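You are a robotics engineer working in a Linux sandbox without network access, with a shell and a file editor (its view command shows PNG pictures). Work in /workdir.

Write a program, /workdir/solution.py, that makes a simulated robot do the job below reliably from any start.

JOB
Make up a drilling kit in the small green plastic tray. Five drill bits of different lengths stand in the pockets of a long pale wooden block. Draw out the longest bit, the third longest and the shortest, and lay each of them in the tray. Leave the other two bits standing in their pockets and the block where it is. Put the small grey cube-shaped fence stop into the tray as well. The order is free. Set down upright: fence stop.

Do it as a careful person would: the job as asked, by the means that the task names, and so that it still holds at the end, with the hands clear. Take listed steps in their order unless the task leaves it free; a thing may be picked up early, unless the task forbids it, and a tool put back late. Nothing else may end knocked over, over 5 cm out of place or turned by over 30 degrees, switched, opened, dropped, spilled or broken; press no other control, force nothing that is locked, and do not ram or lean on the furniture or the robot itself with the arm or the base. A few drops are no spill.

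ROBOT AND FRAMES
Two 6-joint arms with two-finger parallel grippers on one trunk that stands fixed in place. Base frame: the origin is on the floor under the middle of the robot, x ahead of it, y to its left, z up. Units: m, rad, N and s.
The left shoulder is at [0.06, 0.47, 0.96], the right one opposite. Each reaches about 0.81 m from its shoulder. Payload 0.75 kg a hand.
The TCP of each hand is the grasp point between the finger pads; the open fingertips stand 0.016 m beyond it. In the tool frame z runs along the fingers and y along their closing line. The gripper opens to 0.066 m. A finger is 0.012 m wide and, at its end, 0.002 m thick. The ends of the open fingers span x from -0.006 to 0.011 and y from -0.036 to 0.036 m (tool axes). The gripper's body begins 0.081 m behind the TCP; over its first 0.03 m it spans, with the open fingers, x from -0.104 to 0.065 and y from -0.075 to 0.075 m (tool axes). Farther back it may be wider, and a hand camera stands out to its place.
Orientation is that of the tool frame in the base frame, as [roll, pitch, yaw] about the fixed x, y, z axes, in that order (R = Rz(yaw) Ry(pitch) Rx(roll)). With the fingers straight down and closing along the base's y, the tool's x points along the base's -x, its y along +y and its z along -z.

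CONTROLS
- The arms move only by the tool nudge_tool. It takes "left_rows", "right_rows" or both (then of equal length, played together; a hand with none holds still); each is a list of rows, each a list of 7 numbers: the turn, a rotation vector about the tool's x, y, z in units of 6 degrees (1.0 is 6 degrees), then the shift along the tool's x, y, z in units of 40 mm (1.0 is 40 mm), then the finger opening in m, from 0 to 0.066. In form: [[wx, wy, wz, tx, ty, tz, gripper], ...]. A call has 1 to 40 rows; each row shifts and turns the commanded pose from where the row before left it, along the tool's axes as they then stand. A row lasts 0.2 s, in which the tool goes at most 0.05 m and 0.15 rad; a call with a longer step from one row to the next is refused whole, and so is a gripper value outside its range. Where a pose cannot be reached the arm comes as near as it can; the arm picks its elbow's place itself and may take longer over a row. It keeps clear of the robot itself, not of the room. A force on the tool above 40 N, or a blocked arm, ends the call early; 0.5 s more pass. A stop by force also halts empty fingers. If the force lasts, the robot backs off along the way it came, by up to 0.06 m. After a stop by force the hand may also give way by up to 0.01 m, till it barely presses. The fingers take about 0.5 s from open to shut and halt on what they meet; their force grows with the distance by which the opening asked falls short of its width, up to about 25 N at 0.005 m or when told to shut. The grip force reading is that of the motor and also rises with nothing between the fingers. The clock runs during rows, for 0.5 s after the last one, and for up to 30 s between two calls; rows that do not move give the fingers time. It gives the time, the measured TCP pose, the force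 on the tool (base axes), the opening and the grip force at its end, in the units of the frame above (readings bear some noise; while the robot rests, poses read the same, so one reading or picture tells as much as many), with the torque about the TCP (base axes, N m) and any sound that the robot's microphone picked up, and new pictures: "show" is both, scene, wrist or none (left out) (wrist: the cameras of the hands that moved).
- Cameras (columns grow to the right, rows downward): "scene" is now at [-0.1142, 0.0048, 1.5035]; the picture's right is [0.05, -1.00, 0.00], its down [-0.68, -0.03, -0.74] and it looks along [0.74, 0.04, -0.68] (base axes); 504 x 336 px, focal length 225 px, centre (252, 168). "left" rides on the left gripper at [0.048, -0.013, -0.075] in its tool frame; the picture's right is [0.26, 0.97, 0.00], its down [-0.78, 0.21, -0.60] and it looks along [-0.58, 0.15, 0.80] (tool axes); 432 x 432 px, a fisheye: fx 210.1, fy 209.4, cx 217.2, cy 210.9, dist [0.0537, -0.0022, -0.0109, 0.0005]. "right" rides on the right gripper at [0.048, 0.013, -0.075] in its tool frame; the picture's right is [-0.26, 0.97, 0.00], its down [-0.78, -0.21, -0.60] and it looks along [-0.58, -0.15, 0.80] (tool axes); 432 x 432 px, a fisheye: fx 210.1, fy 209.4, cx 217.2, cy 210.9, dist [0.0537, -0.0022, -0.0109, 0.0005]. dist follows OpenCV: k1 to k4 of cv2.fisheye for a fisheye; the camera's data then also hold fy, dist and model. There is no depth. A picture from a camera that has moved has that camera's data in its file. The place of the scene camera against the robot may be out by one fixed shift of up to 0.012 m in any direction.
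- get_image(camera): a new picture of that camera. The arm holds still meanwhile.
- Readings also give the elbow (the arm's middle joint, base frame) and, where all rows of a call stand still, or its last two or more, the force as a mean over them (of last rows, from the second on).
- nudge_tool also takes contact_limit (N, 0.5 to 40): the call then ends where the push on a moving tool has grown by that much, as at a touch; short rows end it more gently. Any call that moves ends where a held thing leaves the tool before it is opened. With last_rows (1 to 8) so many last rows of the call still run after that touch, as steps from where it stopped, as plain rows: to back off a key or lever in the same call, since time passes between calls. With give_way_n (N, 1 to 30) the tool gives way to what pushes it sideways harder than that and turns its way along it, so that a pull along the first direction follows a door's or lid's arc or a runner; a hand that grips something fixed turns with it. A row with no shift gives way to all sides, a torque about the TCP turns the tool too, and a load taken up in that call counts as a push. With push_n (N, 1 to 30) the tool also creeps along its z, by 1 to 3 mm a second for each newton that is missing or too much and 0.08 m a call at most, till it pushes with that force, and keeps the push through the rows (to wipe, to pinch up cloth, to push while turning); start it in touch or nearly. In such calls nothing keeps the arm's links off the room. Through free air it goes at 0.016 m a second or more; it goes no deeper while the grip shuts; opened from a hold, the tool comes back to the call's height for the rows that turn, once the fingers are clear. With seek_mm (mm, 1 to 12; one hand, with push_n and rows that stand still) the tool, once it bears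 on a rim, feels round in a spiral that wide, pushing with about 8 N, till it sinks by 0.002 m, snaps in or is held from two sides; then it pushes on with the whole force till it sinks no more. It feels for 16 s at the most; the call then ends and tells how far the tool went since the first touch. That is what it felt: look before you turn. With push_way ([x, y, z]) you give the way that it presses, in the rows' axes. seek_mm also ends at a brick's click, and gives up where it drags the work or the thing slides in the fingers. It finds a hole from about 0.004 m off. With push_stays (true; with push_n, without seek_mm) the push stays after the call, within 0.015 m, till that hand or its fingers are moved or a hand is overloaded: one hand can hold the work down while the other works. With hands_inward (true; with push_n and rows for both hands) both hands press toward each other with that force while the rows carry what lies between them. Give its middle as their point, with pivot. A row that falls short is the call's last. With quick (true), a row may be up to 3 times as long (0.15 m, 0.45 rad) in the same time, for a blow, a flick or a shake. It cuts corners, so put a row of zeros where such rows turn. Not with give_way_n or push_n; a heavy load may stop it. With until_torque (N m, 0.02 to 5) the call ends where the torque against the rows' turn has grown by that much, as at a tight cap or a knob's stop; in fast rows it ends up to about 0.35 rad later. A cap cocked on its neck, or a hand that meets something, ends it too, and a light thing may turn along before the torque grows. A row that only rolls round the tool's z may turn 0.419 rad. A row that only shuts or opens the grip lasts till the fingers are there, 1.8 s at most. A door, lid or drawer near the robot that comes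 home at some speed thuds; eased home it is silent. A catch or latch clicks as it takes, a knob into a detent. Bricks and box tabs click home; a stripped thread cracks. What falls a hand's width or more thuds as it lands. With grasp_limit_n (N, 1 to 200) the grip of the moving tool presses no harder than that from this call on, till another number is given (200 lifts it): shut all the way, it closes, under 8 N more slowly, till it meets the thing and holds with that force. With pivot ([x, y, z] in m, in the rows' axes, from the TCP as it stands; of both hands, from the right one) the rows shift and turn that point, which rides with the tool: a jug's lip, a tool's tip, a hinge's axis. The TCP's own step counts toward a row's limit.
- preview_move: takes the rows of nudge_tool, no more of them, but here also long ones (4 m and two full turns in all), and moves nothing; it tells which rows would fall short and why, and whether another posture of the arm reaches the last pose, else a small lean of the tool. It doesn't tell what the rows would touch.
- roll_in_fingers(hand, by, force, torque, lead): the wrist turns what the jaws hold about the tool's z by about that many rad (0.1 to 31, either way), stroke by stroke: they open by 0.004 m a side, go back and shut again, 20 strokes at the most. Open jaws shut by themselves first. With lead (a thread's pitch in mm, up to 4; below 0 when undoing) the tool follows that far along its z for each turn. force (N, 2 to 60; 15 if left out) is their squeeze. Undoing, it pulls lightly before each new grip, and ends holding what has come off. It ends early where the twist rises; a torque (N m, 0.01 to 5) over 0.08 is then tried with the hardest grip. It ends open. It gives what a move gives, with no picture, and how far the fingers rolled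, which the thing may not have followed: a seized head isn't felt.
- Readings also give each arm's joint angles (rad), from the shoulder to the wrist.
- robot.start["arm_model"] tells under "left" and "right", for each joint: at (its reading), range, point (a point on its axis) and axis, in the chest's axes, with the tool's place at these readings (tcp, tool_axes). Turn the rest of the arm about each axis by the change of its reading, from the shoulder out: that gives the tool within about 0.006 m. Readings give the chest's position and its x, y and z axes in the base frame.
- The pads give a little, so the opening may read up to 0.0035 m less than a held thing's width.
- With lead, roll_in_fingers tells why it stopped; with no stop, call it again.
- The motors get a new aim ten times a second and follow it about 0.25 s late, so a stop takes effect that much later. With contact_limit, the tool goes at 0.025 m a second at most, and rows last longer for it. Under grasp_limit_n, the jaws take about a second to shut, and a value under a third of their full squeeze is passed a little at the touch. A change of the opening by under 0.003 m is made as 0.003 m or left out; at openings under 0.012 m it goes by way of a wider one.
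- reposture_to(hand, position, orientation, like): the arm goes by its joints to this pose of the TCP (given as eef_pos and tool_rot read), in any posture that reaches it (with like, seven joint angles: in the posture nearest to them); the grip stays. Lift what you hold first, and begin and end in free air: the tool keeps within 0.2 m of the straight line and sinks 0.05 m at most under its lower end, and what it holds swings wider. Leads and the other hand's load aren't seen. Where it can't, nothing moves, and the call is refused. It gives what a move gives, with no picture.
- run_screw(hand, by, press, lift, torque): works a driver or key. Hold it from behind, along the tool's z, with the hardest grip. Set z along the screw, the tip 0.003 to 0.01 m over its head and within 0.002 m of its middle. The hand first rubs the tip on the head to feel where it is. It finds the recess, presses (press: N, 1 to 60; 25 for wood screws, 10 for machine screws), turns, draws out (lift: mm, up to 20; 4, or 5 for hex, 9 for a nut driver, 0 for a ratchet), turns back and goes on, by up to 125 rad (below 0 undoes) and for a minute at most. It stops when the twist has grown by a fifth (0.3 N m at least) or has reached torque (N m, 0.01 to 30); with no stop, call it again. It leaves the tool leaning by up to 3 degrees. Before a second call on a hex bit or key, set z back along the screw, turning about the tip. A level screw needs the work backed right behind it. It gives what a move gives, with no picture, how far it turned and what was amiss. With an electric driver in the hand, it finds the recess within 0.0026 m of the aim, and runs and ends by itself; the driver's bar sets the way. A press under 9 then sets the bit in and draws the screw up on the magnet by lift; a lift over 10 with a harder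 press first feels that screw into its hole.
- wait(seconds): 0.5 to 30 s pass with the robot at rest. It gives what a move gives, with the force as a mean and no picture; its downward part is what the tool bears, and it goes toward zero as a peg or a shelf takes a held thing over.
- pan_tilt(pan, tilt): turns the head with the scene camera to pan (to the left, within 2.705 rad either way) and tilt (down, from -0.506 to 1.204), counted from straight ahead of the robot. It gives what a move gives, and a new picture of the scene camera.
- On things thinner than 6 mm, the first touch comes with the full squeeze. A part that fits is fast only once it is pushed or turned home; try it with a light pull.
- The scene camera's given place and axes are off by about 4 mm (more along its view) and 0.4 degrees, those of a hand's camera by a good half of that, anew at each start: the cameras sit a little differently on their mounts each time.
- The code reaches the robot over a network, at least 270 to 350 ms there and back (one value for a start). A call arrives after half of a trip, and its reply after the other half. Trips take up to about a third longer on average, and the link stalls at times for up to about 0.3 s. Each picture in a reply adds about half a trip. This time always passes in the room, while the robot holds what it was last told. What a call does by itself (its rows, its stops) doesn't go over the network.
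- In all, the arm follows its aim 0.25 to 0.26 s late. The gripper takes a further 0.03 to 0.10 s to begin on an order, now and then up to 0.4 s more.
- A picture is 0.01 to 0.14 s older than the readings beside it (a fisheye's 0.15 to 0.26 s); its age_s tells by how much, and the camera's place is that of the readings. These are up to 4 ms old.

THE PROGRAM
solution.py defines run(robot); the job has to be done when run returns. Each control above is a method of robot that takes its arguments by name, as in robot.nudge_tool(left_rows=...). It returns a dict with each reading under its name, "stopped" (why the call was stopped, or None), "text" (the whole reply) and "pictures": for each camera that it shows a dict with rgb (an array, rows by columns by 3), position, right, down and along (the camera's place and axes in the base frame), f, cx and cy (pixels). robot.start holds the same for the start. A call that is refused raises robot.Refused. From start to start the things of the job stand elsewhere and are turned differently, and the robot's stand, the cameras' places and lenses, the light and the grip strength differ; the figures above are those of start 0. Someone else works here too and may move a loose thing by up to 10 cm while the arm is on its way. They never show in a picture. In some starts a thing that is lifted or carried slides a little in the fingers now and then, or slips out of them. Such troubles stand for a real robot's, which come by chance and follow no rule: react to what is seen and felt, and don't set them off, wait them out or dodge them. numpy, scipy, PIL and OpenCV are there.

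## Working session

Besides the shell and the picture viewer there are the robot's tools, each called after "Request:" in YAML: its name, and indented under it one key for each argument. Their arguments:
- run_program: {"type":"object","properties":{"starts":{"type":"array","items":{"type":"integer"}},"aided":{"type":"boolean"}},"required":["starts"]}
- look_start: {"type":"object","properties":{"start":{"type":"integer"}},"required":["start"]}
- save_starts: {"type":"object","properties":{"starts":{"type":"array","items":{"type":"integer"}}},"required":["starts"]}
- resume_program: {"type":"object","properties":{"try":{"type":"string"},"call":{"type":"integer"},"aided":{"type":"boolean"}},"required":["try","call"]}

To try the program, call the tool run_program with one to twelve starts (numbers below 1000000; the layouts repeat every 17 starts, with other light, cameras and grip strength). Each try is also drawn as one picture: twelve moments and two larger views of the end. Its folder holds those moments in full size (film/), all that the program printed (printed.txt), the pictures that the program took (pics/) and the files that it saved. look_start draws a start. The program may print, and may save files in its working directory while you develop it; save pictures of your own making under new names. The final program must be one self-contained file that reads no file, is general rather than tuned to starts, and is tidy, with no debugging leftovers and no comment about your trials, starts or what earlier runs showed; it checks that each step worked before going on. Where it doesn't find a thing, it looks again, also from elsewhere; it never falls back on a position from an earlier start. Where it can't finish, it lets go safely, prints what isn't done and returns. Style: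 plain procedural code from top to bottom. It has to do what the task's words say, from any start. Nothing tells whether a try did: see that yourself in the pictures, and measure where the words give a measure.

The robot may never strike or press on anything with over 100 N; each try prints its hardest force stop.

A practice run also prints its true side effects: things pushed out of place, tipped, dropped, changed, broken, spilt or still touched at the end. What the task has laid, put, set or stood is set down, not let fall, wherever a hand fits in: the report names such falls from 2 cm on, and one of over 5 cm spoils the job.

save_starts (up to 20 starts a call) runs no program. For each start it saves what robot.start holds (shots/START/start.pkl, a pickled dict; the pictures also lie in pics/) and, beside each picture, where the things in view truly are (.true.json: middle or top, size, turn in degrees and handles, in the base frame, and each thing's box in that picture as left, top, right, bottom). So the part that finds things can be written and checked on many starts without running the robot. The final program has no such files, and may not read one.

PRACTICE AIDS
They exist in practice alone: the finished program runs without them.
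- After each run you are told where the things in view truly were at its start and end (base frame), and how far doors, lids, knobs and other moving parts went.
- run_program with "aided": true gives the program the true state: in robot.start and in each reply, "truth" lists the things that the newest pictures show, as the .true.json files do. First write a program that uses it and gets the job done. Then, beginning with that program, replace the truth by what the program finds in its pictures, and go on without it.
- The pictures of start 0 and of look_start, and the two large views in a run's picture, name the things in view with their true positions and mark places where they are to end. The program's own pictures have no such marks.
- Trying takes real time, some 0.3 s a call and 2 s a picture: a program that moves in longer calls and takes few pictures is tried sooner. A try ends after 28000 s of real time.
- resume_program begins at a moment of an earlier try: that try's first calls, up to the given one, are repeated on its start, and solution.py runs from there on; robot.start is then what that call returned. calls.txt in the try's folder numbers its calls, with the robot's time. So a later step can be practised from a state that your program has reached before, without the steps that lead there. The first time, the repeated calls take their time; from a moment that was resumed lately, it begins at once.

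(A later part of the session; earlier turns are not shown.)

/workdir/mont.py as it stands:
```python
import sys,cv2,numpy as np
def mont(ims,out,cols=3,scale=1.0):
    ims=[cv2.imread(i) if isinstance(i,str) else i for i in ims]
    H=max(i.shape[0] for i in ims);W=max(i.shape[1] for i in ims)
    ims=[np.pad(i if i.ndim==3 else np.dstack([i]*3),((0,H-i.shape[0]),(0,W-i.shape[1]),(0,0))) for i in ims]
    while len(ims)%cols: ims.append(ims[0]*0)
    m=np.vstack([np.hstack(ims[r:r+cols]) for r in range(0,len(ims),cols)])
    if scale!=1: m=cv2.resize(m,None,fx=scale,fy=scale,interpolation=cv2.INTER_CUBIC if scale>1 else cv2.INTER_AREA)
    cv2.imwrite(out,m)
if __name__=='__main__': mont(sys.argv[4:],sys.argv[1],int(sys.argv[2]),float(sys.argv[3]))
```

```bash
cd /workdir && cat src/c_find.py
```

```text
# ---------------------------------------------------------------- finding the things

def plan_image(view, image, z, xs, ys):
    """An image as it lies on the level plane at height z."""
    return sample(image, project(view, grid(xs, ys, [z]))).reshape(len(xs), len(ys))


def bench_grid(step):
    """Coordinates along x and y over the space before the robot."""
    return np.arange(0.2, 1.0, step), np.arange(-0.65, 0.65, step)


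def peaks(score, xs, ys, apart, count):
    """The best separate places of a plan image, as (score, row, column)."""
    tops = np.argwhere(score == ndimage.maximum_filter(score, int(2 * apart / (xs[1] - xs[0]))))
    return sorted(((score[i, j], i, j) for i, j in tops), reverse=True)[:count]


def contrast_score(view, image, contour, pose, margin):
    """A score for best_placing: how much higher an image is just inside a contour than just outside."""
    eye = to_local(pose, view['pose'][0])
    points, tangents = contour(eye)
    inward = unit(np.cross(points - eye, tangents)) * margin

    def score(pixels_of):
        inner, outer = pixels_of(points + inward), pixels_of(points - inward)
        seen = is_seen(view, inner) & is_seen(view, outer)
        return ((sample(image, inner) - sample(image, outer)) * seen).mean(1)

    return score


def tray_contour(eye):
    """The tray's outline without the foot of its long sides, where a label may hide the green."""
    points, tangents = outline(box_corners(TRAY_SIZE), eye, 0.004)
    green = (points[:, 2] > 0.001) | (np.abs(points[:, 0]) > 0.078)
    return points[green], tangents[green]


def spot_tray(view):
    """The tray in a picture of the whole bench, or None."""
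    xs, ys = bench_grid(0.004)
    green = np.maximum(greenness(view), 0)
    patch = cv2.filter2D(plan_image(view, green, BENCH_Z + 0.015, xs, ys), -1, disc(33) / disc(33).sum())
    _, i, j = peaks(patch, xs, ys, 0.1, 1)[0]
    placings = []
    for yaw in np.arange(0, 180, 3) * DEG:
        pose = standing(xs[i], ys[j], yaw)
        score = contrast_score(view, green, tray_contour, pose, 0.008)
        placings.append(best_placing(view, pose, score, grid(span(0.045, 0.003), span(0.024, 0.003), [0]), [0]))
    mark, pose = max(placings, key=lambda placing: placing[0])
    return pose if mark > 0.3 else None


def fit_tray(view, guess):
    """The tray in a hand camera's picture, near a guess, or None."""
    green = greenness(view)
    score = contrast_score(view, blur(np.maximum(green, 0), 2), tray_contour, guess, 0.006)
    for reach, step, swing in ((0.036, 0.006, 8), (0.12, 0.01, 24)):
        shifts = grid(span(reach, step), span(reach, step), span(0.012, 0.012))
        pose = best_placing(view, guess, score, shifts, span(swing, 4) * DEG)[1]
        pose, good = fit_contour(view, green, tray_contour, pose, (16, 10, 6, 3, 2),
                                 [0.02, 0.02, 0.015, 3 * DEG, 3 * DEG, 10 * DEG], 0.12)
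        if good.sum() > 45 and good.mean() > 0.75:
            return pose
    return None


def spot_blocks(view):
    """Places, best first, where a picture of the whole bench shows a row of thin upright things."""
    xs, ys = bench_grid(0.003)
    dark = np.minimum(thin_darkness(view, 7), 0.45)
    pale = blur(cv2.morphologyEx(view['rgb'][..., 0], cv2.MORPH_CLOSE, disc(7)), 2)
    top = BENCH_Z + BLOCK_SIZE[2]
    pockets = plan_image(view, dark, top, xs, ys)
    posts = np.mean([plan_image(view, dark, top + z, xs, ys) for z in np.arange(0.01, 0.06, 0.007)], 0)
    on_wood = np.clip(plan_image(view, pale, top, xs, ys) / np.percentile(pale, 90), 0, 1) ** 2
    yaws = np.arange(0, 180, 3) * DEG
    scores = []
    for yaw in yaws:
        def moved(image, x, y=0.0):
            di, dj = (about_z(yaw) @ [x, y, 0])[:2] / 0.003
            return cv2.warpAffine(image, np.float32([[1, 0, -dj], [0, 1, -di]]), image.shape[::-1])

        hole = pockets - np.maximum(moved(pockets, 0.015), moved(pockets, -0.015))
        post = posts - np.maximum(moved(posts, 0.015), moved(posts, -0.015))
        score = sum(moved(hole, x) for x in POCKETS_X) + sum(moved(post, x) for x in POCKETS_X[1:-1])
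        scores.append(score * np.min([moved(on_wood, x) for x in POCKETS_X], 0))
    scores = np.array(scores)
    return [(score, standing(xs[i], ys[j], yaws[scores[:, i, j].argmax()]))
            for score, i, j in peaks(scores.max(0), xs, ys, 0.06, 3) if score > 0.3]


def pocket_edges(eye, filled):
    """Points and tangents on the pockets' rims; a bit hides the far part of its pocket."""
    points, tangents = [], []
    for number, x in enumerate(POCKETS_X):
        for quarter in range(4):
            tangent, outward = about_z(quarter * np.pi / 2)[:, :2].T
            for share in (-0.3, 0, 0.3):
                offset = POCKET_WIDTH * (0.5 * outward + share * tangent)
                if number not in filled or offset @ unit((eye - [x, 0, 0]) * [1, 1, 0]) > 0.001:
                    points.append(offset + [x, 0, BLOCK_SIZE[2]])
                    tangents.append(tangent)
    return np.array(points), np.array(tangents)


def match_lines(view, image, points, tangents, reach, least):
    """Find, near a model's lines, the middles of the ridges of an image."""
    offsets = span(reach + 10, 0.5)
    pixels, normals, values, seen = cross_sections(view, image, points, tangents, offsets)
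    ridge = ndimage.gaussian_filter1d(values, 5, axis=1) * ndimage.minimum_filter1d(seen, 21, axis=1)
    return best_match(pixels, normals, ridge[:, 20:-20], offsets[20:-20], least)


def fit_block(view, guess, filled, reach):
    """The block in a hand camera's picture, within `reach` of a guess, or None.

    filled lists the pockets known to hold a bit; None if that isn't known yet.
    """
    dark = thin_darkness(view, 27)
    soft = blur(dark, 1.5)
    eye = to_local(guess, view['pose'][0])
    near = np.array([0, np.sign(eye[1]), 0])
    mouths = np.array([[x, 0, BLOCK_SIZE[2]] for x in POCKETS_X])

    def score(pixels_of):
        middle = pixels_of(mouths + 0.002 * near)
        around = [sample(soft, pixels_of(mouths + by)) for by in ([0.013, 0, 0], [-0.013, 0, 0], 0.013 * near)]
        return (np.minimum(sample(soft, middle) - np.max(around, 0), 0.3) * is_seen(view, middle)).sum(1)

    def match(pose, reach):
        points, tangents = pocket_edges(to_local(pose, view['pose'][0]), range(1, 6) if filled is None else filled)
        found = match_edges(view, dark, to_base(pose, points), tangents @ pose[1].T, reach, 0.08)
        if not filled:
            return (points, *found)
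        shafts = grid(POCKETS_X[list(filled)], [0], BLOCK_SIZE[2] + np.arange(0.012, 0.056, 0.003))
        lines = match_lines(view, dark, to_base(pose, shafts), pose[1][:, 2], reach, 0.12)
        return (np.vstack([points, shafts]), np.vstack([found[0], lines[0]]), np.vstack([found[1], lines[1]]),
                np.concatenate([found[2], 0.3 * lines[2]]))

    pose = best_placing(view, guess, score, grid(span(reach, 0.003), span(reach, 0.003), span(reach / 2, 0.005)),
                        span(max(2, 200 * reach), 2) * DEG)[1]
    pose, good = refine(view, pose, match, (5, 4, 3, 2), [0.01, 0.01, 0.01, 2.5 * DEG, 2.5 * DEG, 5 * DEG])
    return pose if good.sum() > 30 and good.mean() > 0.65 else None


def standing_bit(view, block, pocket):
    """The length of the bit in a pocket (0 if it is empty, None if it is hidden) and its lean along the row."""
    dark = thin_darkness(view, 27)
    heights = np.arange(BLOCK_SIZE[2] + 0.012, 0.15, 0.001)

    def across(lean, by):
        points = grid(POCKETS_X[pocket] + by, [0], heights)
        points[:, 0] += lean * (points[:, 2] - BLOCK_SIZE[2] / 2)
        pixels = project(view, to_base(block, points)).reshape(len(by), -1, 2)
        return sample(dark, pixels) * is_seen(view, pixels), is_seen(view, pixels)

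    lean = max(span(0.22, 0.02), key=lambda lean: across(lean, span(0.002, 0.0005))[0][:, :45].mean())
    middle, seen = across(lean, span(0.004, 0.0005))
    sides = [across(lean, side * np.array([0.008, 0.009, 0.010]))[0].min(0) for side in (-1, 1)]
    contrast = middle.max(0) - np.maximum(*sides)
    usual = np.median(contrast[:30])
    end = np.argmax(np.cumsum(np.minimum(contrast, usual) - 0.5 * usual))
    if usual < 0.15:
        return (0.0 if seen[:, :30].mean() > 0.8 else None), 0.0
    return (heights[end] - POCKET_FLOOR if seen[:, end:end + 5].all() else None), lean


def spot_stops(view):
    """Places, best first, where a picture of the whole bench shows a small light grey thing."""
    xs, ys = bench_grid(0.003)
    light = np.clip(blur(view['rgb'], 0.7).mean(2) / np.percentile(view['rgb'], 85), 0, 1)
    grey = plan_image(view, np.clip(greyness(view) + 0.7, 0, 0.7) * light, BENCH_Z + 0.03, xs, ys)
    ring = (disc(35) - np.pad(disc(25), 5)).astype(np.float32)
    on_bench = cv2.filter2D(plan_image(view, (light > 0.6).astype(np.float32), BENCH_Z + 0.03, xs, ys), -1,
                            ring / ring.sum())
    score = cv2.filter2D(grey, -1, disc(13) / disc(13).sum()) - cv2.filter2D(grey, -1, ring / ring.sum())
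    score *= on_bench
    return [(score, standing(xs[i], ys[j], 0.0)) for score, i, j in peaks(score, xs, ys, 0.04, 3) if score > 0.1]


def stop_contour(eye):
    return outline(box_corners(STOP_SIZE), eye, 0.0015)


def fit_stop(view, guess, reach):
    """The stop's body in a hand camera's picture, within `reach` of a guess, or None."""
    grey = greyness(view)
    soft = blur(grey, 2)
    rough = contrast_score(view, blur(grey, 4), lambda eye: outline(box_corners(0.04), eye, 0.008), guess, 0.008)
    middle = best_placing(view, guess, rough, grid(span(reach, 0.005), span(reach, 0.005), [0]), [0])[1][0]
    starts = []
    for yaw in span(85, 10) * DEG:
        pose = (middle, guess[1] @ about_z(yaw))
        sight = unit(to_local(pose, view['pose'][0]))
        shifts = grid(span(0.009, 0.003), span(0.009, 0.003), [0])[:, None] + span(0.012, 0.012)[:, None] * sight
        score = contrast_score(view, soft, stop_contour, pose, 0.003)
        starts.append(best_placing(view, pose, score, shifts.reshape(-1, 3), [0]))
    fits = [fit_contour(view, grey, stop_contour, pose, (8, 5, 3, 2), [0.015, 0.015, 0.01, DEG, DEG, 15 * DEG], 0.08)
            for _, pose in sorted(starts, key=lambda start: -start[0])[:4]]
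    pose, good = max(fits, key=lambda fit: fit[1].sum())
    inside = (silhouette(view, to_base(pose, box_corners(STOP_SIZE))) > 0) & (view['hidden'] == 0)
    return pose if good.sum() > 80 and good.mean() > 0.65 and np.percentile(grey[inside], 25) > -0.5 else None


def dullness(view, width):
    """By what share each pixel has less colour than its surroundings: high on thin steel things."""
    colour = np.ptp(blur(view['rgb'], 0.7), axis=2)
    return 1 - (colour + 5) / (cv2.morphologyEx(colour, cv2.MORPH_CLOSE, disc(width)) + 5)


def fit_lying_bit(view, near, reach, length):
    """The likeliest level pose of a bit of some length within `reach` of a point, and its mark from 0 to 1."""
    step = 0.0015
    xs, ys = (near[axis] + span(reach + length, step) for axis in (0, 1))
    seen = plan_image(view, 1 - view['hidden'], near[2], xs, ys)
    dull = plan_image(view, np.minimum(dullness(view, 25), 0.6) / 0.6, near[2], xs, ys) * seen
    offsets = span(length / 2 + 0.015, step)
    spots = grid(offsets, offsets, [0])
    best = (-np.inf, None)
    for yaw in np.arange(0, 180, 3) * DEG:
        x, y = (spots @ about_z(yaw))[:, :2].T

        def mean_over(part, least):
            kernel = part.reshape(len(offsets), -1) / part.sum()
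            return cv2.filter2D(dull, -1, kernel) / np.maximum(cv2.filter2D(seen, -1, kernel), least)

        beside = [mean_over((np.abs(x) < length / 2) & (np.abs(y - side) < 0.0015), 0.3) for side in (-0.009, 0.009)]
        beyond = mean_over((np.abs(np.abs(x) - length / 2 - 0.008) < 0.006) & (np.abs(y) < 0.0015), 0.3)
        marks = mean_over((np.abs(x) < length / 2) & (np.abs(y) < 0.0015), 0.8) - sum(beside) / 2 - beyond / 4
        marks[np.hypot(*np.meshgrid(xs - near[0], ys - near[1], indexing='ij')) > reach] = -np.inf
        i, j = np.unravel_index(marks.argmax(), marks.shape)
        if marks[i, j] > best[0]:
            best = (marks[i, j], (np.array([xs[i], ys[j], near[2]]), about_z(yaw)))
    return best[1], best[0]
```

```bash
cd /workdir && cat src/d_arm.py
```

```text
# ---------------------------------------------------------------- the arms

# The six joints: waist, shoulder, elbow, forearm roll, wrist pitch, wrist roll.
SHOULDERS = {'left': np.array([0.06, 0.47, 0.96]), 'right': np.array([0.06, -0.47, 0.96])}
JOINT_SIGNS = {'left': np.array([-1, 1, 1, -1, 1, -1]), 'right': np.ones(6)}
UPPER_ARM, FOREARM, HAND_LENGTH, ELBOW_BEND = 0.3059, 0.300, 0.1998, 0.1974
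JOINTS_LOW = np.array([-2.0, -1.5, 0.55, -2.6, 0.15, -2.97])
JOINTS_HIGH = np.array([2.0, 1.15, 2.8, 2.6, 2.05, 2.97])

# By how much friction and weight keep each joint's reading above its aim, as the joint rises and as it falls.
LAG_RISING = np.array([-0.1, 0.4, -0.15, -0.2, -0.1, -0.2]) * DEG
LAG_FALLING = np.array([0.1, 2.3, 0.7, 0.2, 0.35, 0.2]) * DEG


def pointing(heading, tilt, roll=0.0):
    """Tool axes whose fingers lean from straight down toward a heading; at roll 0 the camera is below them."""
    return about_z(heading) @ about_y(np.pi - tilt) @ about_z(roll)


def forward(hand, joints):
    waist = about_z(joints[0])
    upper_arm, forearm = waist @ about_y(joints[1] + ELBOW_BEND), waist @ about_y(joints[1] + joints[2])
    axes = forearm @ about_z(joints[3]) @ about_y(joints[4]) @ about_z(joints[5])
    return SHOULDERS[hand] + UPPER_ARM * upper_arm[:, 2] + FOREARM * forearm[:, 2] + HAND_LENGTH * axes[:, 2], axes


def inverse(hand, pose):
    """The joints for a pose; the arm is straight where the pose lies beyond its reach."""
    wrist = pose[0] - HAND_LENGTH * pose[1][:, 2] - SHOULDERS[hand]
    far = np.linalg.norm(wrist)
    waist, slope = bearing(wrist), np.arccos(wrist[2] / far)
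    upper_arm = slope - np.arccos(min(1, (far ** 2 + UPPER_ARM ** 2 - FOREARM ** 2) / (2 * far * UPPER_ARM)))
    forearm = slope + np.arccos(min(1, (far ** 2 + FOREARM ** 2 - UPPER_ARM ** 2) / (2 * far * FOREARM)))
    rest = (about_z(waist) @ about_y(forearm)).T @ pose[1]
    return np.array([waist, upper_arm - ELBOW_BEND, forearm - upper_arm + ELBOW_BEND, bearing(rest[:, 2]),
                     np.arccos(np.clip(rest[2, 2], -1, 1)), np.arctan2(rest[2, 1], -rest[2, 0])])


def can_reach(cell, hand, *poses):
    joints = np.array([inverse(hand, pose) for pose in poses]) - cell[hand]['offsets']
    return bool(np.all((joints > JOINTS_LOW) & (joints < JOINTS_HIGH)))


def within_reach(cell, hand, pose):
    """A pose, drawn toward the shoulder as far as the arm needs it."""
    inward = unit((SHOULDERS[hand] - pose[0]) * [1, 1, 0])
    while inverse(hand, pose)[2] < JOINTS_LOW[2]:
        pose = shifted(pose, 0.005 * inward)
    return pose


def nearer_hand(point):
    return min(SHOULDERS, key=lambda hand: np.linalg.norm(point - SHOULDERS[hand]))


def read_joints(cell, hand):
    return np.delete(cell['reply'][hand + '_joint angles'], 2) * JOINT_SIGNS[hand]


def read_gap(cell, hand):
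    return cell['reply'][hand + '_finger_gap']


def hand_pose(cell, hand):
    """Where the tool is, by the joints' readings and their offsets as the camera has shown them."""
    return forward(hand, read_joints(cell, hand) + cell[hand]['offsets'])


def swing_to(cell, hand, pose):
    """Go by the joints, through free air."""
    arm, before = cell[hand], read_joints(cell, hand)
    aim = inverse(hand, pose) - arm['offsets']
    position, axes = forward(hand, aim)
    cell['reply'] = cell['robot'].reposture_to(
        hand=hand, position=position.tolist(), orientation=Rotation.from_matrix(axes).as_euler('xyz').tolist(),
        like=np.insert(aim * JOINT_SIGNS[hand], 2, 0).tolist())
    moved = read_joints(cell, hand) - before
    arm.update(aim=aim, ways=np.sign(moved) * (np.abs(moved) > 0.5 * DEG))
    check_not_stopped(cell, hand)


def check_not_stopped(cell, hand):
    if cell['reply']['stopped']:
        cell[hand].update(aim=read_joints(cell, hand), ways=np.zeros(6))
        raise Trouble(f"the {hand} arm was stopped ({cell['reply']['stopped']})")


def play(cell, hand, aims, **options):
    """Lead the arm's aim through a list of joint angles, one row for each."""
    arm = cell[hand]
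    poses = [forward(hand, joints) for joints in [arm['aim'], *aims]]
    steps = [relative(a, b) for a, b in zip(poses, poses[1:])]
    rows = [[*(Rotation.from_matrix(axes).as_rotvec() / (6 * DEG)).tolist(), *(shift / 0.04).tolist(), arm['gap']]
            for shift, axes in steps]
    for first in range(0, len(rows), 40):
        cell['reply'] = cell['robot'].nudge_tool(**{hand + '_rows': rows[first:first + 40]}, **options)
        arm['aim'] = aims[min(first + 40, len(aims)) - 1]
        check_not_stopped(cell, hand)


def straight_path(hand, start, goal, pace):
    """Joint angles that take the TCP along a straight line, in steps of at most `pace`."""
    end, origin = inverse(hand, goal), forward(hand, start)[0]

    def at(share):
        mixed = start + share * (end - start)
        joints = inverse(hand, (origin + share * (goal[0] - origin), forward(hand, mixed)[1]))
        return mixed + wrap(joints - mixed)

    samples = [forward(hand, at(share))[1] for share in np.linspace(0, 1, 11)]
    swing = 10 * max(np.linalg.norm(turn_between(a, b)) for a, b in zip(samples, samples[1:]))
    count = 1 + int(max(np.linalg.norm(goal[0] - origin) / pace, swing / 0.12))
    return [at(step / count) for step in range(1, count + 1)]


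def travel(cell, hand, *goals, pace=0.02):
    """Take the tool along straight lines through some poses, leading each joint by its lag."""
    arm, joints = cell[hand], read_joints(cell, hand)
    lag, path, aims = joints - arm['aim'], [joints + arm['offsets']], []
    for goal in goals:
        path += straight_path(hand, path[-1], goal, pace)
    for wanted in path[1:] - arm['offsets']:
        ways = np.sign(wanted - joints) * (np.abs(wanted - joints) > 0.05 * DEG)
        turning, band = (ways != 0) & (ways != arm['ways']), LAG_FALLING - LAG_RISING
        if turning.any():
            lag = lag + turning * np.where(ways > 0, np.clip(LAG_RISING - lag, -band, 0),
                                           np.clip(LAG_FALLING - lag, 0, band))
            aims.append(joints - lag)
        arm['ways'], joints = np.where(ways, ways, arm['ways']), np.where(ways, wanted, joints)
        aims.append(joints - lag)
    play(cell, hand, aims + aims[-1:])


def move_to(cell, hand, *goals, pace=0.02, within=0.002):
    """Travel, then correct till the readings show the tool at the last pose."""
    limit = 0.02
    for _ in range(4):
        travel(cell, hand, *goals, pace=pace)
        goals = goals[-1:]
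        miss = np.linalg.norm(hand_pose(cell, hand)[0] - goals[0][0])
        if miss < within:
            return
        if miss > max(limit, within + 0.012):
            raise Trouble(f'something is in the way of the {hand} hand')
        limit = 0.008


def rise(cell, hand, height):
    """Take the tool straight up a little, then on up to a height."""
    tool = hand_pose(cell, hand)
    if tool[0][2] < height:
        steps = sorted({min(0.04, height - tool[0][2]), height - tool[0][2]})
        travel(cell, hand, *[within_reach(cell, hand, shifted(tool, step * UP)) for step in steps], pace=0.015)


def touch_down(cell, hand, pose):
    """Lower the tool to a pose and on, till it stays behind because it bears on something."""
    for depth in (0.002, 0.006, 0.010, 0.014):
        travel(cell, hand, shifted(pose, -depth * UP), pace=0.004)
        if hand_pose(cell, hand)[0][2] > pose[0][2] - depth + 0.002:
            return


def set_gap(cell, hand, gap):
    cell[hand]['gap'] = gap
    play(cell, hand, [cell[hand]['aim']] * 3)
    return read_gap(cell, hand)


def park(cell, hand):
    """Put an arm out to its side, where it hides nothing from the scene camera."""
    swing_to(cell, hand, (SHOULDERS[hand] * [0, 1.17, 0] + [0.25, 0, 1.12], pointing(0, 10 * DEG)))


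# ---------------------------------------------------------------- looking with a hand

def look(cell, hand):
    """A picture from a hand's camera, posed by the corrected joints and with the fingers masked out."""
    arm = cell[hand]
    play(cell, hand, [arm['aim']], show='wrist')
    reply, gap = cell['reply'], read_gap(cell, hand)
    view = make_view(reply['pictures'][hand])
    as_read = np.array(reply[hand + '_eef_pos']), Rotation.from_euler('xyz', reply[hand + '_tool_rot']).as_matrix()
    if arm['gap'] > 0:
        arm['mount'] = fit_fingers(view, as_read, gap) or arm['mount']
    tool = hand_pose(cell, hand)
    view['pose'] = chain(tool, arm['mount'] or relative(as_read, view['pose']))
    for body in finger_bodies(FINGER_END, gap) + finger_bodies(FINGER_ROOT, gap):
        view = hide(view, to_base(tool, body))
    return view


def level_by(cell, hand, seen):
    """Correct the joints' offsets by a thing that stands level on the bench. Gives the thing's corrected pose."""
    joints = read_joints(cell, hand) + cell[hand]['offsets']
    in_tool = relative(forward(hand, joints), seen)

    def misfit(change):
        position, axes = chain(forward(hand, joints + change), in_tool)
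        return np.array([*axes[:2, 2] / (0.8 * DEG), (position[2] - BENCH_Z) / 0.002])

    doubt = np.diag((np.array([0.7, 0.7, 1, 2, 2, 6]) * DEG) ** 2)
    error = misfit(np.zeros(6))
    slope = np.stack([(misfit(d) - error) / 1e-5 for d in np.eye(6) * 1e-5], 1)
    cell[hand]['offsets'] -= doubt @ slope.T @ np.linalg.solve(slope @ doubt @ slope.T + np.eye(3), error)
    return chain(hand_pose(cell, hand), in_tool)


def clearance(points, boxes):
    """How near some points come to some boxes, each a pose and a size."""
    return min(np.linalg.norm(np.maximum(np.abs(to_local(pose, points) - UP * size / 2) - size / 2, 0), axis=1).min()
               for pose, size in boxes)


def hull_points(corners, count):
    """Points over the faces of a convex body."""
    return np.vstack([np.linspace(a, b, count) for a, b in itertools.combinations(corners, 2)])


def hand_points(gap):
    """Points over the fingers, their rail, the camera and the bracket opposite it, in the tool frame."""
    rail = grid(span(0.03, 0.01), span(0.075, 0.0075), [-0.081])
    camera = grid(np.linspace(0.03, 0.065, 5), span(0.028, 0.007), [-0.072, -0.086, -0.1])
    bracket = grid(np.linspace(-0.104, -0.03, 9), span(0.024, 0.008), [-0.081, -0.111])
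    ends = [hull_points(corners, 7) for corners in finger_bodies(FINGER_END, gap)]
    return np.vstack([rail, camera, bracket, *ends, *finger_bodies(FINGER_ROOT, gap)])


def tray_walls(tray):
    middle, thickness = (TRAY_SIZE[:2] + TRAY_INSIDE) / 4, (TRAY_SIZE[:2] - TRAY_INSIDE) / 2
    return [(shifted(tray, side * middle[axis] * tray[1][:, axis]),
             np.where(np.arange(3) == axis, thickness[axis], TRAY_SIZE)) for axis in (0, 1) for side in (-1, 1)]
```

```bash
cd /workdir && cat src/e_task.py src/z_dev.py dev.py
```

```text
# ---------------------------------------------------------------- the bench

def look_over_bench(cell, pan=0.0, tilt=0.75):
    """A picture from the scene camera, with both arms out of its way."""
    for hand in SHOULDERS:
        park(cell, hand)
    cell['reply'] = cell['robot'].pan_tilt(pan=pan, tilt=tilt)
    return make_view(cell['reply']['pictures']['scene'])


def facing_away(pose, axis, hand):
    """The same pose, turned half round if need be so that its x or y points away from a shoulder."""
    away = pose[1][:, axis] @ (pose[0] - SHOULDERS[hand]) > 0
    return pose if away else (pose[0], pose[1] @ about_z(np.pi))


def viewing_pose(cell, hand, point, distance, least_tilt):
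    """A pose from which a hand's camera sees a point on the bench."""
    for tilt in np.arange(least_tilt, 65 * DEG, 5 * DEG):
        axes = pointing(bearing(point - SHOULDERS[hand]), tilt)
        pose = point - distance * axes[:, 2], axes
        if can_reach(cell, hand, pose):
            return pose
    raise Trouble(f'the {hand} hand cannot get near enough to look')


def see_tray(cell, hand, view):
    tray = fit_tray(view, cell['tray'])
    if tray is None:
        raise Trouble('the tray does not show in the hand camera')
    cell['tray'] = level_by(cell, hand, tray)


# ---------------------------------------------------------------- the fence stop

def stop_points():
    return hull_points(box_corners(STOP_SIZE), 5)


def plan_setting_down(cell, hand, held, gap):
    """Where in the far end of the tray a stop that is held so can be stood, in the tray's frame, or None."""
    tray, hand_shape, walls = cell['tray'], hand_points(gap + 0.014), tray_walls(cell['tray'])
    knob_room = hull_points(box_corners(STOP_SIZE + [0, 2 * KNOB_LENGTH, 0]), 5)
    for x, y in sorted(grid(np.arange(0.035, 0.061, 0.005), span(0.025, 0.005)),
                       key=lambda spot: -spot[0] + 0.5 * abs(spot[1] + 0.025)):
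        options = []
        for yaw in np.arange(0, 360, 15) * DEG:
            spot = np.array([x, y, TRAY_FLOOR]), about_z(yaw)
            tool = tool_for(chain(tray, spot), held)
            if can_reach(cell, hand, tool, shifted(tool, 0.06 * UP)):
                room = clearance(np.vstack([to_base(tool, hand_shape), to_base(chain(tray, spot), knob_room)]), walls)
                options.append((room, spot))
        room, spot = max(options, key=lambda option: option[0], default=(0, None))
        if room > 0.008:
            return spot
    return None


def plan_stop_grip(cell, hand, stop):
    """The tool's pose in the stop's frame for a grip by which it can be brought into the tray, or None."""
    shape, walls = hand_points(OPEN), tray_walls(cell['tray'])
    toward = bearing(to_local(stop, 2 * stop[0] - SHOULDERS[hand]))
    grips = itertools.product(np.arange(4) * np.pi / 2, np.arange(15, 61, 5) * DEG)
    for heading, tilt in sorted(grips, key=lambda grip: grip[1] + 0.2 * abs(wrap(grip[0] - toward))):
        axes = pointing(heading, tilt)
        grip = KNOB_HEIGHT * UP - axes @ PAD, axes
        tool = chain(stop, grip)
        if (can_reach(cell, hand, tool, over_stop(tool), shifted(tool, 0.05 * UP))
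                and clearance(to_base(tool, shape), walls) > 0.008
                and plan_setting_down(cell, hand, relative(grip, (np.zeros(3), np.eye(3))), STOP_SIZE[0])):
            return grip
    return None


def over_stop(tool):
    return shifted(tool, 0.03 * UP - 0.03 * tool[1][:, 2])


def grip_stop(cell, hand):
    """Find the stop with the hand's camera and shut the fingers on it. Gives its pose in the tool frame."""
    set_gap(cell, hand, OPEN)
    move_to(cell, hand, viewing_pose(cell, hand, cell['stop'][0] + 0.02 * UP, 0.14, 30 * DEG), within=0.01)
    view = look(cell, hand)
    stop = fit_stop(view, cell['stop'], 0.04) or fit_stop(view, cell['stop'], 0.12)
    if stop is None:
        raise Trouble('the fence stop does not show in the hand camera')
    cell['stop'] = stop
    grip = plan_stop_grip(cell, hand, stop)
    if grip is None:
        raise Trouble('the fence stop cannot be reached')
    for stage in (over_stop, lambda tool: tool):
        for _ in range(3):
            move_to(cell, hand, stage(chain(stop, grip)), pace=0.012)
            seen = fit_stop(look(cell, hand), stop, 0.015)
            if seen is None:
                raise Trouble('the fence stop is no longer where it was')
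            stop = min([(seen[0], seen[1] @ about_z(half)) for half in (0, np.pi)],
                       key=lambda pose: np.linalg.norm(turn_between(pose[1], stop[1])))
            if np.linalg.norm(stage(chain(stop, grip))[0] - hand_pose(cell, hand)[0]) < 0.004:
                break
    held = relative(hand_pose(cell, hand), stop)
    if not STOP_SIZE[1] - 0.005 < set_gap(cell, hand, 0.0) < STOP_SIZE[0] + 0.005:
        raise Trouble('the fingers did not close on the fence stop')
    return held


def put_stop(cell):
    hand = nearer_hand(cell['stop'][0])
    swing_to(cell, hand, viewing_pose(cell, hand, cell['tray'][0], 0.19, 35 * DEG))
    see_tray(cell, hand, look(cell, hand))
    held = grip_stop(cell, hand)
    gap = read_gap(cell, hand)
    look(cell, hand)
    spot = plan_setting_down(cell, hand, held, gap)
    move_to(cell, hand, shifted(hand_pose(cell, hand), 0.05 * UP), pace=0.01, within=0.005)
    look(cell, hand)
    move_to(cell, hand, shifted(tool_for(chain(cell['tray'], spot), held), 0.047 * UP), within=0.004)
    view = look(cell, hand)
    see_tray(cell, hand, hide(view, to_base(chain(hand_pose(cell, hand), held), box_corners(STOP_SIZE)), 8))
    down = tool_for(chain(cell['tray'], spot), held)
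    move_to(cell, hand, shifted(down, 0.04 * UP), shifted(down, 0.008 * UP), pace=0.008)
    look(cell, hand)
    travel(cell, hand, shifted(down, -0.002 * UP), pace=0.004)
    look(cell, hand)
    set_gap(cell, hand, min(OPEN, gap + 0.014))
    look(cell, hand)
    move_to(cell, hand, shifted(down, 0.07 * UP), pace=0.01, within=0.01)
    look(cell, hand)
    park(cell, hand)


# ---------------------------------------------------------------- the drill bits

def measure_bits(cell, hand):
    """Look along the block's row. Gives the length of the bit in each filled pocket."""
    set_gap(cell, hand, OPEN)
    for rise in (0.05, 0.07, 0.035):
        axes = cell['block'][1] @ pointing(np.pi / 2, 47 * DEG)
        swing_to(cell, hand, (cell['block'][0] + (0.085 + rise) * UP - 0.11 * axes[:, 2], axes))
        view = look(cell, hand)
        block = fit_block(view, cell['block'], None, 0.04)
        if block is not None:
            tops = bit_tops(view, block)
            cell['block'] = level_by(cell, hand, block)
            if None not in tops:
                return {pocket: top - POCKET_FLOOR for pocket, top in enumerate(tops) if top > 0}
    raise Trouble('the bits in the block could not be measured')


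def see_block(cell, hand, reach):
    block = fit_block(look(cell, hand), cell['block'], list(cell['standing']), reach)
    if block is None:
        raise Trouble('the block does not show in the hand camera')
    cell['block'] = level_by(cell, hand, block)


def draw_bit(cell, hand, pocket):
    """Grip a standing bit and lift it clear of the others. Gives the pose of its foot in the tool frame."""
    foot = np.array([POCKETS_X[pocket], 0, POCKET_FLOOR]), np.eye(3)
    rise = POCKET_FLOOR + max(cell['standing'].values()) + 0.012
    for tilt in np.arange(47, 63, 3) * DEG:
        axes = pointing(np.pi / 2, tilt)
        grip = foot[0] + (cell['standing'][pocket] - 0.03) * UP - axes @ PAD, axes
        before, clear = shifted(grip, [0, -0.034, 0.012]), (np.array([grip[0][0], grip[0][1] + 0.02, rise]), axes)
        if can_reach(cell, hand, *[chain(cell['block'], pose) for pose in (grip, before, clear)]):
            break
    set_gap(cell, hand, 0.020)
    move_to(cell, hand, chain(cell['block'], shifted(before, [0, -0.025, 0.015])), within=0.005)
    see_block(cell, hand, 0.021)
    for stage in (before, grip):
        for _ in range(4):
            move_to(cell, hand, chain(cell['block'], stage), pace=0.008, within=0.0012)
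            see_block(cell, hand, 0.009)
            if np.all(np.abs(to_local(cell['block'], hand_pose(cell, hand)[0]) - stage[0]) < [0.002, 0.004, 0.005]):
                break
    held = relative(hand_pose(cell, hand), chain(cell['block'], foot))
    set_gap(cell, hand, 0.0)
    look(cell, hand)
    tool = relative(cell['block'], hand_pose(cell, hand))
    lifted = shifted(tool, (rise - tool[0][2]) * UP)
    move_to(cell, hand, chain(cell['block'], shifted(tool, 0.028 * UP)), pace=0.005, within=0.004)
    look(cell, hand)
    move_to(cell, hand, chain(cell['block'], lifted), chain(cell['block'], shifted(lifted, [0, 0.02, 0])), pace=0.012, within=0.005)
    look(cell, hand)
    del cell['standing'][pocket]
    return held


def lay_bit(cell, hand, held, lane):
    """Carry a held bit over the tray and lay it down along a lane, its foot toward the far end."""
    up = held[1][:, 2]
    tilt = 85 * DEG - np.arctan2(-up[0], -up[2])
    for heading in np.array([0, -5, 5, -10, 10, -15, 15, -20, 20]) * DEG:
        axes = pointing(heading, tilt, np.pi)
        depth = -min(corners @ axes[2] for corners in FINGER_END)
        down = np.array([-0.045, lane, TRAY_FLOOR + depth + 0.002]), axes
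        if can_reach(cell, hand, chain(cell['tray'], down), chain(cell['tray'], shifted(down, 0.1 * UP))):
            break
    over = chain(cell['tray'], down)
    move_to(cell, hand, shifted(over, (hand_pose(cell, hand)[0][2] - over[0][2]) * UP), shifted(over, 0.05 * UP), within=0.005)
    see_tray(cell, hand, look(cell, hand))
    down = chain(cell['tray'], down)
    move_to(cell, hand, shifted(down, 0.04 * UP), shifted(down, 0.008 * UP), pace=0.008)
    look(cell, hand)
    travel(cell, hand, down, pace=0.004)
    look(cell, hand)
    set_gap(cell, hand, 0.020)
    look(cell, hand)
    move_to(cell, hand, shifted(down, 0.06 * UP), pace=0.01, within=0.01)
    look(cell, hand)
    move_to(cell, hand, shifted(down, 0.15 * UP), within=0.01)


def put_bits(cell):
    hand = nearer_hand(cell['block'][0])
    cell['standing'] = measure_bits(cell, hand)
    print(cell['standing'])
    ranked = sorted(cell['standing'], key=cell['standing'].get, reverse=True)
    for pocket, lane in zip(ranked[::2], (0.028, 0.0, -0.028)):
        axes = cell['block'][1] @ pointing(np.pi / 2, 47 * DEG)
        move_to(cell, hand, (to_base(cell['block'], [POCKETS_X[pocket], -0.07, 0.17]), axes), within=0.01)
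        lay_bit(cell, hand, draw_bit(cell, hand, pocket), lane)
    measure_bits(cell, hand)
    park(cell, hand)


def run(robot):
    cell = {'robot': robot, 'reply': robot.start}
    for hand in SHOULDERS:
        cell[hand] = {'aim': None, 'ways': np.zeros(6), 'offsets': np.zeros(6), 'mount': None, 'gap': OPEN}
    view = look_over_bench(cell)
    block = spot_blocks(view)[0][1]
    cell['block'] = facing_away(block, 1, nearer_hand(block[0]))
    cell['tray'] = facing_away(spot_tray(view), 0, nearer_hand(block[0]))
    for attempt in range(3):
        cell['stop'] = spot_stops(view)[0][1]
        try:
            put_stop(cell)
            break
        except Trouble as trouble:
            print(trouble)
            hand = nearer_hand(cell['stop'][0])
            swing_to(cell, hand, shifted(hand_pose(cell, hand), 0.1 * UP))
            view = look_over_bench(cell)
    try:
        put_bits(cell)
    except Trouble as trouble:
        print(trouble)
    look_over_bench(cell)


# ================================================================ development only
import pickle, sys, copy, time as _time, traceback
np.set_printoptions(precision=1, suppress=True, linewidth=200)
_LOG = []
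def _where():
    f = sys._getframe(2); out = []
    while f is not None and f.f_code.co_name != '_run':
        if f.f_code.co_name not in ('play', 'wrapped', 'run', '<listcomp>'): out.append(f'{f.f_code.co_name}:{f.f_lineno}')
        if f.f_code.co_name == 'run': break
        f = f.f_back
    return out[::-1]
class _Robot:
    def __init__(self, robot):
        self.robot = robot; self.start = robot.start; self.Refused = robot.Refused
    def __getattr__(self, name):
        def call(**k):
            f = sys._getframe(1)
            while f is not None and 'cell' not in f.f_locals: f = f.f_back
            state = copy.deepcopy({a: b for a, b in f.f_locals['cell'].items() if a not in ('robot', 'reply') and not a.startswith('view')}) if f else None
            r = getattr(self.robot, name)(**k)
            _LOG.append({'name': name, 'args': k, 'reply': r, 'where': _where(), 'cell': state, 'notes': []})
            if r.get('stopped'): print('call', len(_LOG), 'STOPPED', r['stopped'], _LOG[-1]['where'])
            return r
        return call
def _watch(name, keep):
    inner = globals()[name]
    def wrapped(*a, **k):
        t = _time.time(); n = len(_LOG)
        try:
            out = inner(*a, **k)
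        finally:
            pass
        if _LOG: _LOG[-1]['notes'].append((name, keep(a, k, out), round(_time.time() - t, 2)))
        return out
    globals()[name] = wrapped
for _n in ('fit_stop', 'fit_block', 'fit_tray', 'bit_tops', 'level_by', 'plan_stop_grip', 'plan_setting_down', 'fit_held_bit', 'fit_lying_bit', 'fit_held_stop'):
    if _n in globals(): _watch(_n, lambda a, k, out: out)
_watch('travel', lambda a, k, out: (a[1], a[-1], hand_pose(a[0], a[1])))
_watch('refine', lambda a, k, out: (int(out[1].sum()), round(float(out[1].mean()), 2) if len(out[1]) else 0))
_run = run
def run(robot):
    try:
        _run(_Robot(robot))
    except Exception:
        traceback.print_exc(file=sys.stdout)
    finally:
        print('calls', len(_LOG), 'pictures', sum(len(e['reply'].get('pictures') or {}) for e in _LOG))
        pickle.dump(_LOG, open('log.pkl', 'wb'))
import pickle,glob,time,json,sys,os
for f in sorted(glob.glob('/workdir/src/[a-y]_*.py')): exec(compile(open(f).read(),f,'exec'))
from mont import mont
np.set_printoptions(precision=1,suppress=True,linewidth=190)
def tool_of(r,h): return np.array(r[h+'_eef_pos']),Rotation.from_euler('xyz',r[h+'_tool_rot']).as_matrix()
def truth(rs):
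    T={}
    for r in rs:
        for t in r.get('truth',[]):
            if 'centre' in t: T[t['name']]=t
    return T
def tpose(t): return standing(t['centre'][0],t['centre'][1],t['yaw']*DEG)
def perr(p,q):
    if p is None: return 'None'
    w=turn_between(q[1],p[1])
    if abs(w[2])>np.pi/2: w=turn_between(q[1],p[1]@about_z(np.pi))
    return f'{(p[0]-q[0])*1000} {w/DEG}'
def canvas(v,k=2): return cv2.resize(np.clip(v['rgb'][:,:,::-1],0,255).astype(np.uint8),None,fx=k,fy=k,interpolation=cv2.INTER_CUBIC)
def dots(im,v,P,col=(0,0,255),k=2):
    for p in project(v,P): cv2.circle(im,tuple(((p+.5)*k).astype(int)),1,col,-1)
def rundir(s,run=None):
    return sorted(glob.glob(f'/workdir/runs/{run or "*"}_start{s}'))[-1]
def log(s,run=None): return pickle.load(open(rundir(s,run)+'/log.pkl','rb'))
def truth0(s):
    T=truth([{'truth':json.load(open(f))['things']} for f in glob.glob(f'/workdir/shots/{s%17}/pics/*.true.json')])
    b=standing(*(np.array(T['10 mm drill bit']['centre'][:2])+.0424),45*DEG)
    return {'tray':tpose(T['kit tray']),'block':b,'stop':tpose(T['fence stop'])}
class Replay:
    def __init__(s,r): s.r=r
    def __getattr__(s,n): return lambda **k: s.r
def hand_of(e): return 'left' if 'left_rows' in e['args'] else 'right' if 'right_rows' in e['args'] else e['args'].get('hand')
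def relook(e):
    import copy
    c=copy.deepcopy(e['cell']); c['robot']=Replay(e['reply']); c['reply']=e['reply']; h=hand_of(e)
    return c,h,look(c,h)
def pic(e,label=None):
    p=list(e['reply']['pictures'].values())[0]; im=np.ascontiguousarray(np.asarray(p['rgb'])[:,:,::-1]).astype(np.uint8)
    if label: cv2.putText(im,label,(4,im.shape[0]-8),0,0.5,(0,255,255),1)
    return im
def edges(size,n=25):
    c=box_corners(size); return np.vstack([np.linspace(a,b,n) for a,b in itertools.combinations(c,2) if (np.abs(a-b)>1e-9).sum()==1])
```

```bash
cd /workdir && cat t24.py; echo ------; cat show.py; echo -----; cat pics.py; echo ----; cat moves.py; echo ----; cat mont.py; ls runs; cat x_pinch.py
```

```text
from dev import *
_refine=refine; G=[]
def refine(*a):
    p,g=_refine(*a); G.append((int(g.sum()),round(float(g.mean()),2))); return p,g
for s,run in ((1,'005'),(4,'005'),(1,'006'),(5,'006')):
    L=log(s,run)
    for i,e in enumerate(L,1):
        N={n[0]:n[1] for n in e['notes']}; T=truth([e['reply']])
        if e['name']=='pan_tilt' and i<5:
            t=time.time(); print(s,i,'spot',perr(spot_tray(make_view(e['reply']['pictures']['scene'])),truth0(s)['tray']),time.time()-t)
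        if not e['reply'].get('pictures') or e['name']!='nudge_tool': continue
        w=e['where'][-3] if len(e['where'])>2 else ''
        c,h,v=relook(e); G.clear(); t=time.time()
        if 'fit_tray' in N: print(s,i,'tray',perr(fit_tray(v,c['tray']),truth0(s)['tray']),G,round(time.time()-t,2))
        if 'fit_stop' in N and 'fence stop' in T and hand_pose(c,h)[0][2]>.92: print(s,i,'stop',perr(fit_stop(v,tpose(T['fence stop']),.02),tpose(T['fence stop'])),max(G),round(time.time()-t,2))
        if 'bit_tops' in N: print(s,i,'bits',[ (None if a is None else round(a*1000),round(b,2)) for a,b in [standing_bit(v,N['fit_block'],k) for k in range(7)]],round(time.time()-t,2))
        if any(x.startswith('lay_bit:923') for x in e['where']):
            for n,l in(('10',.12),('6',.096),('4',.084)):
                if n+' mm drill bit' in T and T[n+' mm drill bit']['centre'][2]<.88:
                    tt=T[n+' mm drill bit']; t=time.time()
                    p,m=fit_lying_bit(v,np.array(tt['centre'])+[.01,0,0],0.022,l); print(s,i,n,'lying',round(m,2),(p[0]-tt['centre'])*1000,round(bearing(p[1][:,0])/DEG),tt['yaw'],round(time.time()-t,2))
------
from dev import *
def fmt(n):
    name,o,t=n
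    if name=='travel': return f'miss{(o[2][0]-o[1][0])*1000}'
    if name=='refine': return f'r{o}'
    if name.startswith('fit_') or name=='level_by':
        if o is None: return name+' None'
        if isinstance(o,tuple) and np.shape(o[1])==(3,3): return f'{name}{o[0]*1000}{round(bearing(o[1][:,0])/DEG)},{o[1][:2,2]/DEG}'
    if name.startswith('plan'): return name+(' None' if o is None else '')
    return f'{name} {o}'
if __name__=='__main__':
    L=log(int(sys.argv[1]),sys.argv[4] if len(sys.argv)>4 else None); a=int(sys.argv[2]) if len(sys.argv)>2 else 1; b=int(sys.argv[3]) if len(sys.argv)>3 else len(L)
    for i,e in enumerate(L,1):
        if not a<=i<=b: continue
        h=hand_of(e); r=e['reply']; w=[x for x in e['where'] if not x.startswith(('run','put_'))]
        notes=[n for n in e['notes']]
        rs=[n for n in notes if n[0]=='refine']; notes=[n for n in notes if n[0]!='refine']
        print(i,'>'.join(x.split(':')[0] if k else x for k,x in enumerate(w[-3:])),(f"g{r[h+'_finger_gap']*1000:.0f}" if h else ''),r['stopped'] or '',' '.join(fmt(n) for n in notes if n[0]!='plan_setting_down'),max([n[1] for n in rs[1:]]) if len(rs)>1 else '')
-----
from dev import *
s=int(sys.argv[1]); L=log(s,os.environ.get('RUN')); cols=int(sys.argv[2]); scale=float(sys.argv[3])
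idx=[]
for a in sys.argv[4:]:
    if '-' in a: x,y=map(int,a.split('-')); idx+=range(x,min(y,len(L))+1)
    else: idx.append(int(a))
mont([pic(L[i-1],f"{i} {[w for w in L[i-1]['where'] if not w.startswith(('look:','see_'))][-1]}") for i in idx if L[i-1]['reply'].get('pictures')],'my/m.png',cols,scale)
----
from dev import *
for s in map(int,sys.argv[1:]):
    L=log(s,os.environ.get('RUN')); last={}; seen={}
    for i,e in enumerate(L,1):
        for n,t in truth([e['reply']]).items():
            cur=(np.array(t['centre'])*1000,t['yaw'],t['tilt'])
            if n in last and (np.abs(cur[0]-last[n][0]).max()>1.5 or abs(cur[2]-last[n][2])>1):
                print(s,f'{seen[n]}..{i}',[w for w in e['where'] if not w.startswith(('look:','see_'))][-1],n,cur[0],cur[1:],'by',cur[0]-last[n][0])
                last[n]=cur
            last.setdefault(n,cur); seen[n]=i
----
import sys,cv2,numpy as np
def mont(ims,out,cols=3,scale=1.0):
    ims=[cv2.imread(i) if isinstance(i,str) else i for i in ims]
    H=max(i.shape[0] for i in ims);W=max(i.shape[1] for i in ims)
    ims=[np.pad(i if i.ndim==3 else np.dstack([i]*3),((0,H-i.shape[0]),(0,W-i.shape[1]),(0,0))) for i in ims]
    while len(ims)%cols: ims.append(ims[0]*0)
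    m=np.vstack([np.hstack(ims[r:r+cols]) for r in range(0,len(ims),cols)])
    if scale!=1: m=cv2.resize(m,None,fx=scale,fy=scale,interpolation=cv2.INTER_CUBIC if scale>1 else cv2.INTER_AREA)
    cv2.imwrite(out,m)
if __name__=='__main__': mont(sys.argv[4:],sys.argv[1],int(sys.argv[2]),float(sys.argv[3]))
002_start11
003_start11
004_start0
004_start1
004_start10
004_start12
004_start2
004_start3
004_start4
004_start5
004_start6
004_start7
004_start8
004_start9
005_start1
005_start4
006_start1
006_start5

def run(robot):
    cell = {'robot': robot, 'reply': robot.start}
    for hand in SHOULDERS:
        cell[hand] = {'aim': None, 'ways': np.zeros(6), 'offsets': np.zeros(6), 'mount': None, 'gap': OPEN}
    view = look_over_bench(cell)
    hand = 'right'
    cell['stop'] = spot_stops(view)[0][1]
    if robot.start['left_eef_pos'][1] > 0.5:
        robot.pan_tilt(pan=-0.5, tilt=0.5)
        for roll in (0, 45, 90, -90):
            swing_to(cell, hand, (np.array([0.27, -0.12, 1.17]), pointing(1.0, 25 * DEG, roll * DEG)))
            robot.get_image(camera='scene')
        swing_to(cell, 'left', (np.array([0.3, 0.03, 1.13]), pointing(-1.5, 50 * DEG)))
        for roll in (0, 90, -90):
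            swing_to(cell, hand, (np.array([0.3, -0.17, 1.03]), pointing(1.0, 5 * DEG, roll * DEG)))
            robot.get_image(camera='left')
        park(cell, 'left')
    for axis, skew, tilt in ((0, 15, 45), (0, -25, 45), (0, 35, 45), (1, 15, 45), (1, -25, 45), (1, 35, 45)):
      try:
        set_gap(cell, hand, OPEN)
        move_to(cell, hand, viewing_pose(cell, hand, cell['stop'][0] + 0.02 * UP, 0.14, 30 * DEG), within=0.01)
        view = look(cell, hand)
        stop = fit_stop(view, cell['stop'], 0.04) or fit_stop(view, cell['stop'], 0.12)
        toward = bearing(stop[0] - SHOULDERS[hand])
        headings = [bearing(stop[1][:, axis]) + h + sk * DEG for h in (0, np.pi) for sk in (skew, -skew)]
        heading = min(headings, key=lambda h: abs(wrap(h - toward)))
        for t in (tilt, 30, 20, 10):
            axes = pointing(heading, t * DEG)
            if can_reach(cell, hand, (stop[0] + 0.03 * UP, axes), over_stop((stop[0] + 0.03 * UP, axes))): break
        for k in range(3):
            tool = to_base(stop, [0, 0, 0.028]) - axes @ PAD, axes
            move_to(cell, hand, shifted(tool, 0.045 * UP) if k < 2 else tool, pace=0.012)
            view = look(cell, hand)
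            stop = fit_stop(view, stop, 0.015) or fit_stop(view, stop, 0.1) or stop
        before = wrap(2 * (bearing(stop[1][:, axis]) - heading)) / 2 / DEG
        gap = set_gap(cell, hand, 0.0)
        after = fit_stop(look(cell, hand), stop, 0.015)
        print(axis, skew, 'tilt', t, 'before', round(before), 'gap', round(gap * 1000, 1), 'after', None if after is None else (round(wrap(2 * (bearing(after[1][:, axis]) - heading)) / 2 / DEG), after[1][:2, 2] / DEG))
        set_gap(cell, hand, OPEN)
        cell['stop'] = after or stop
        move_to(cell, hand, shifted(tool, 0.06 * UP), within=0.01)
      except Trouble as t:
        print(t); swing_to(cell, hand, shifted(hand_pose(cell, hand), 0.1 * UP))
```

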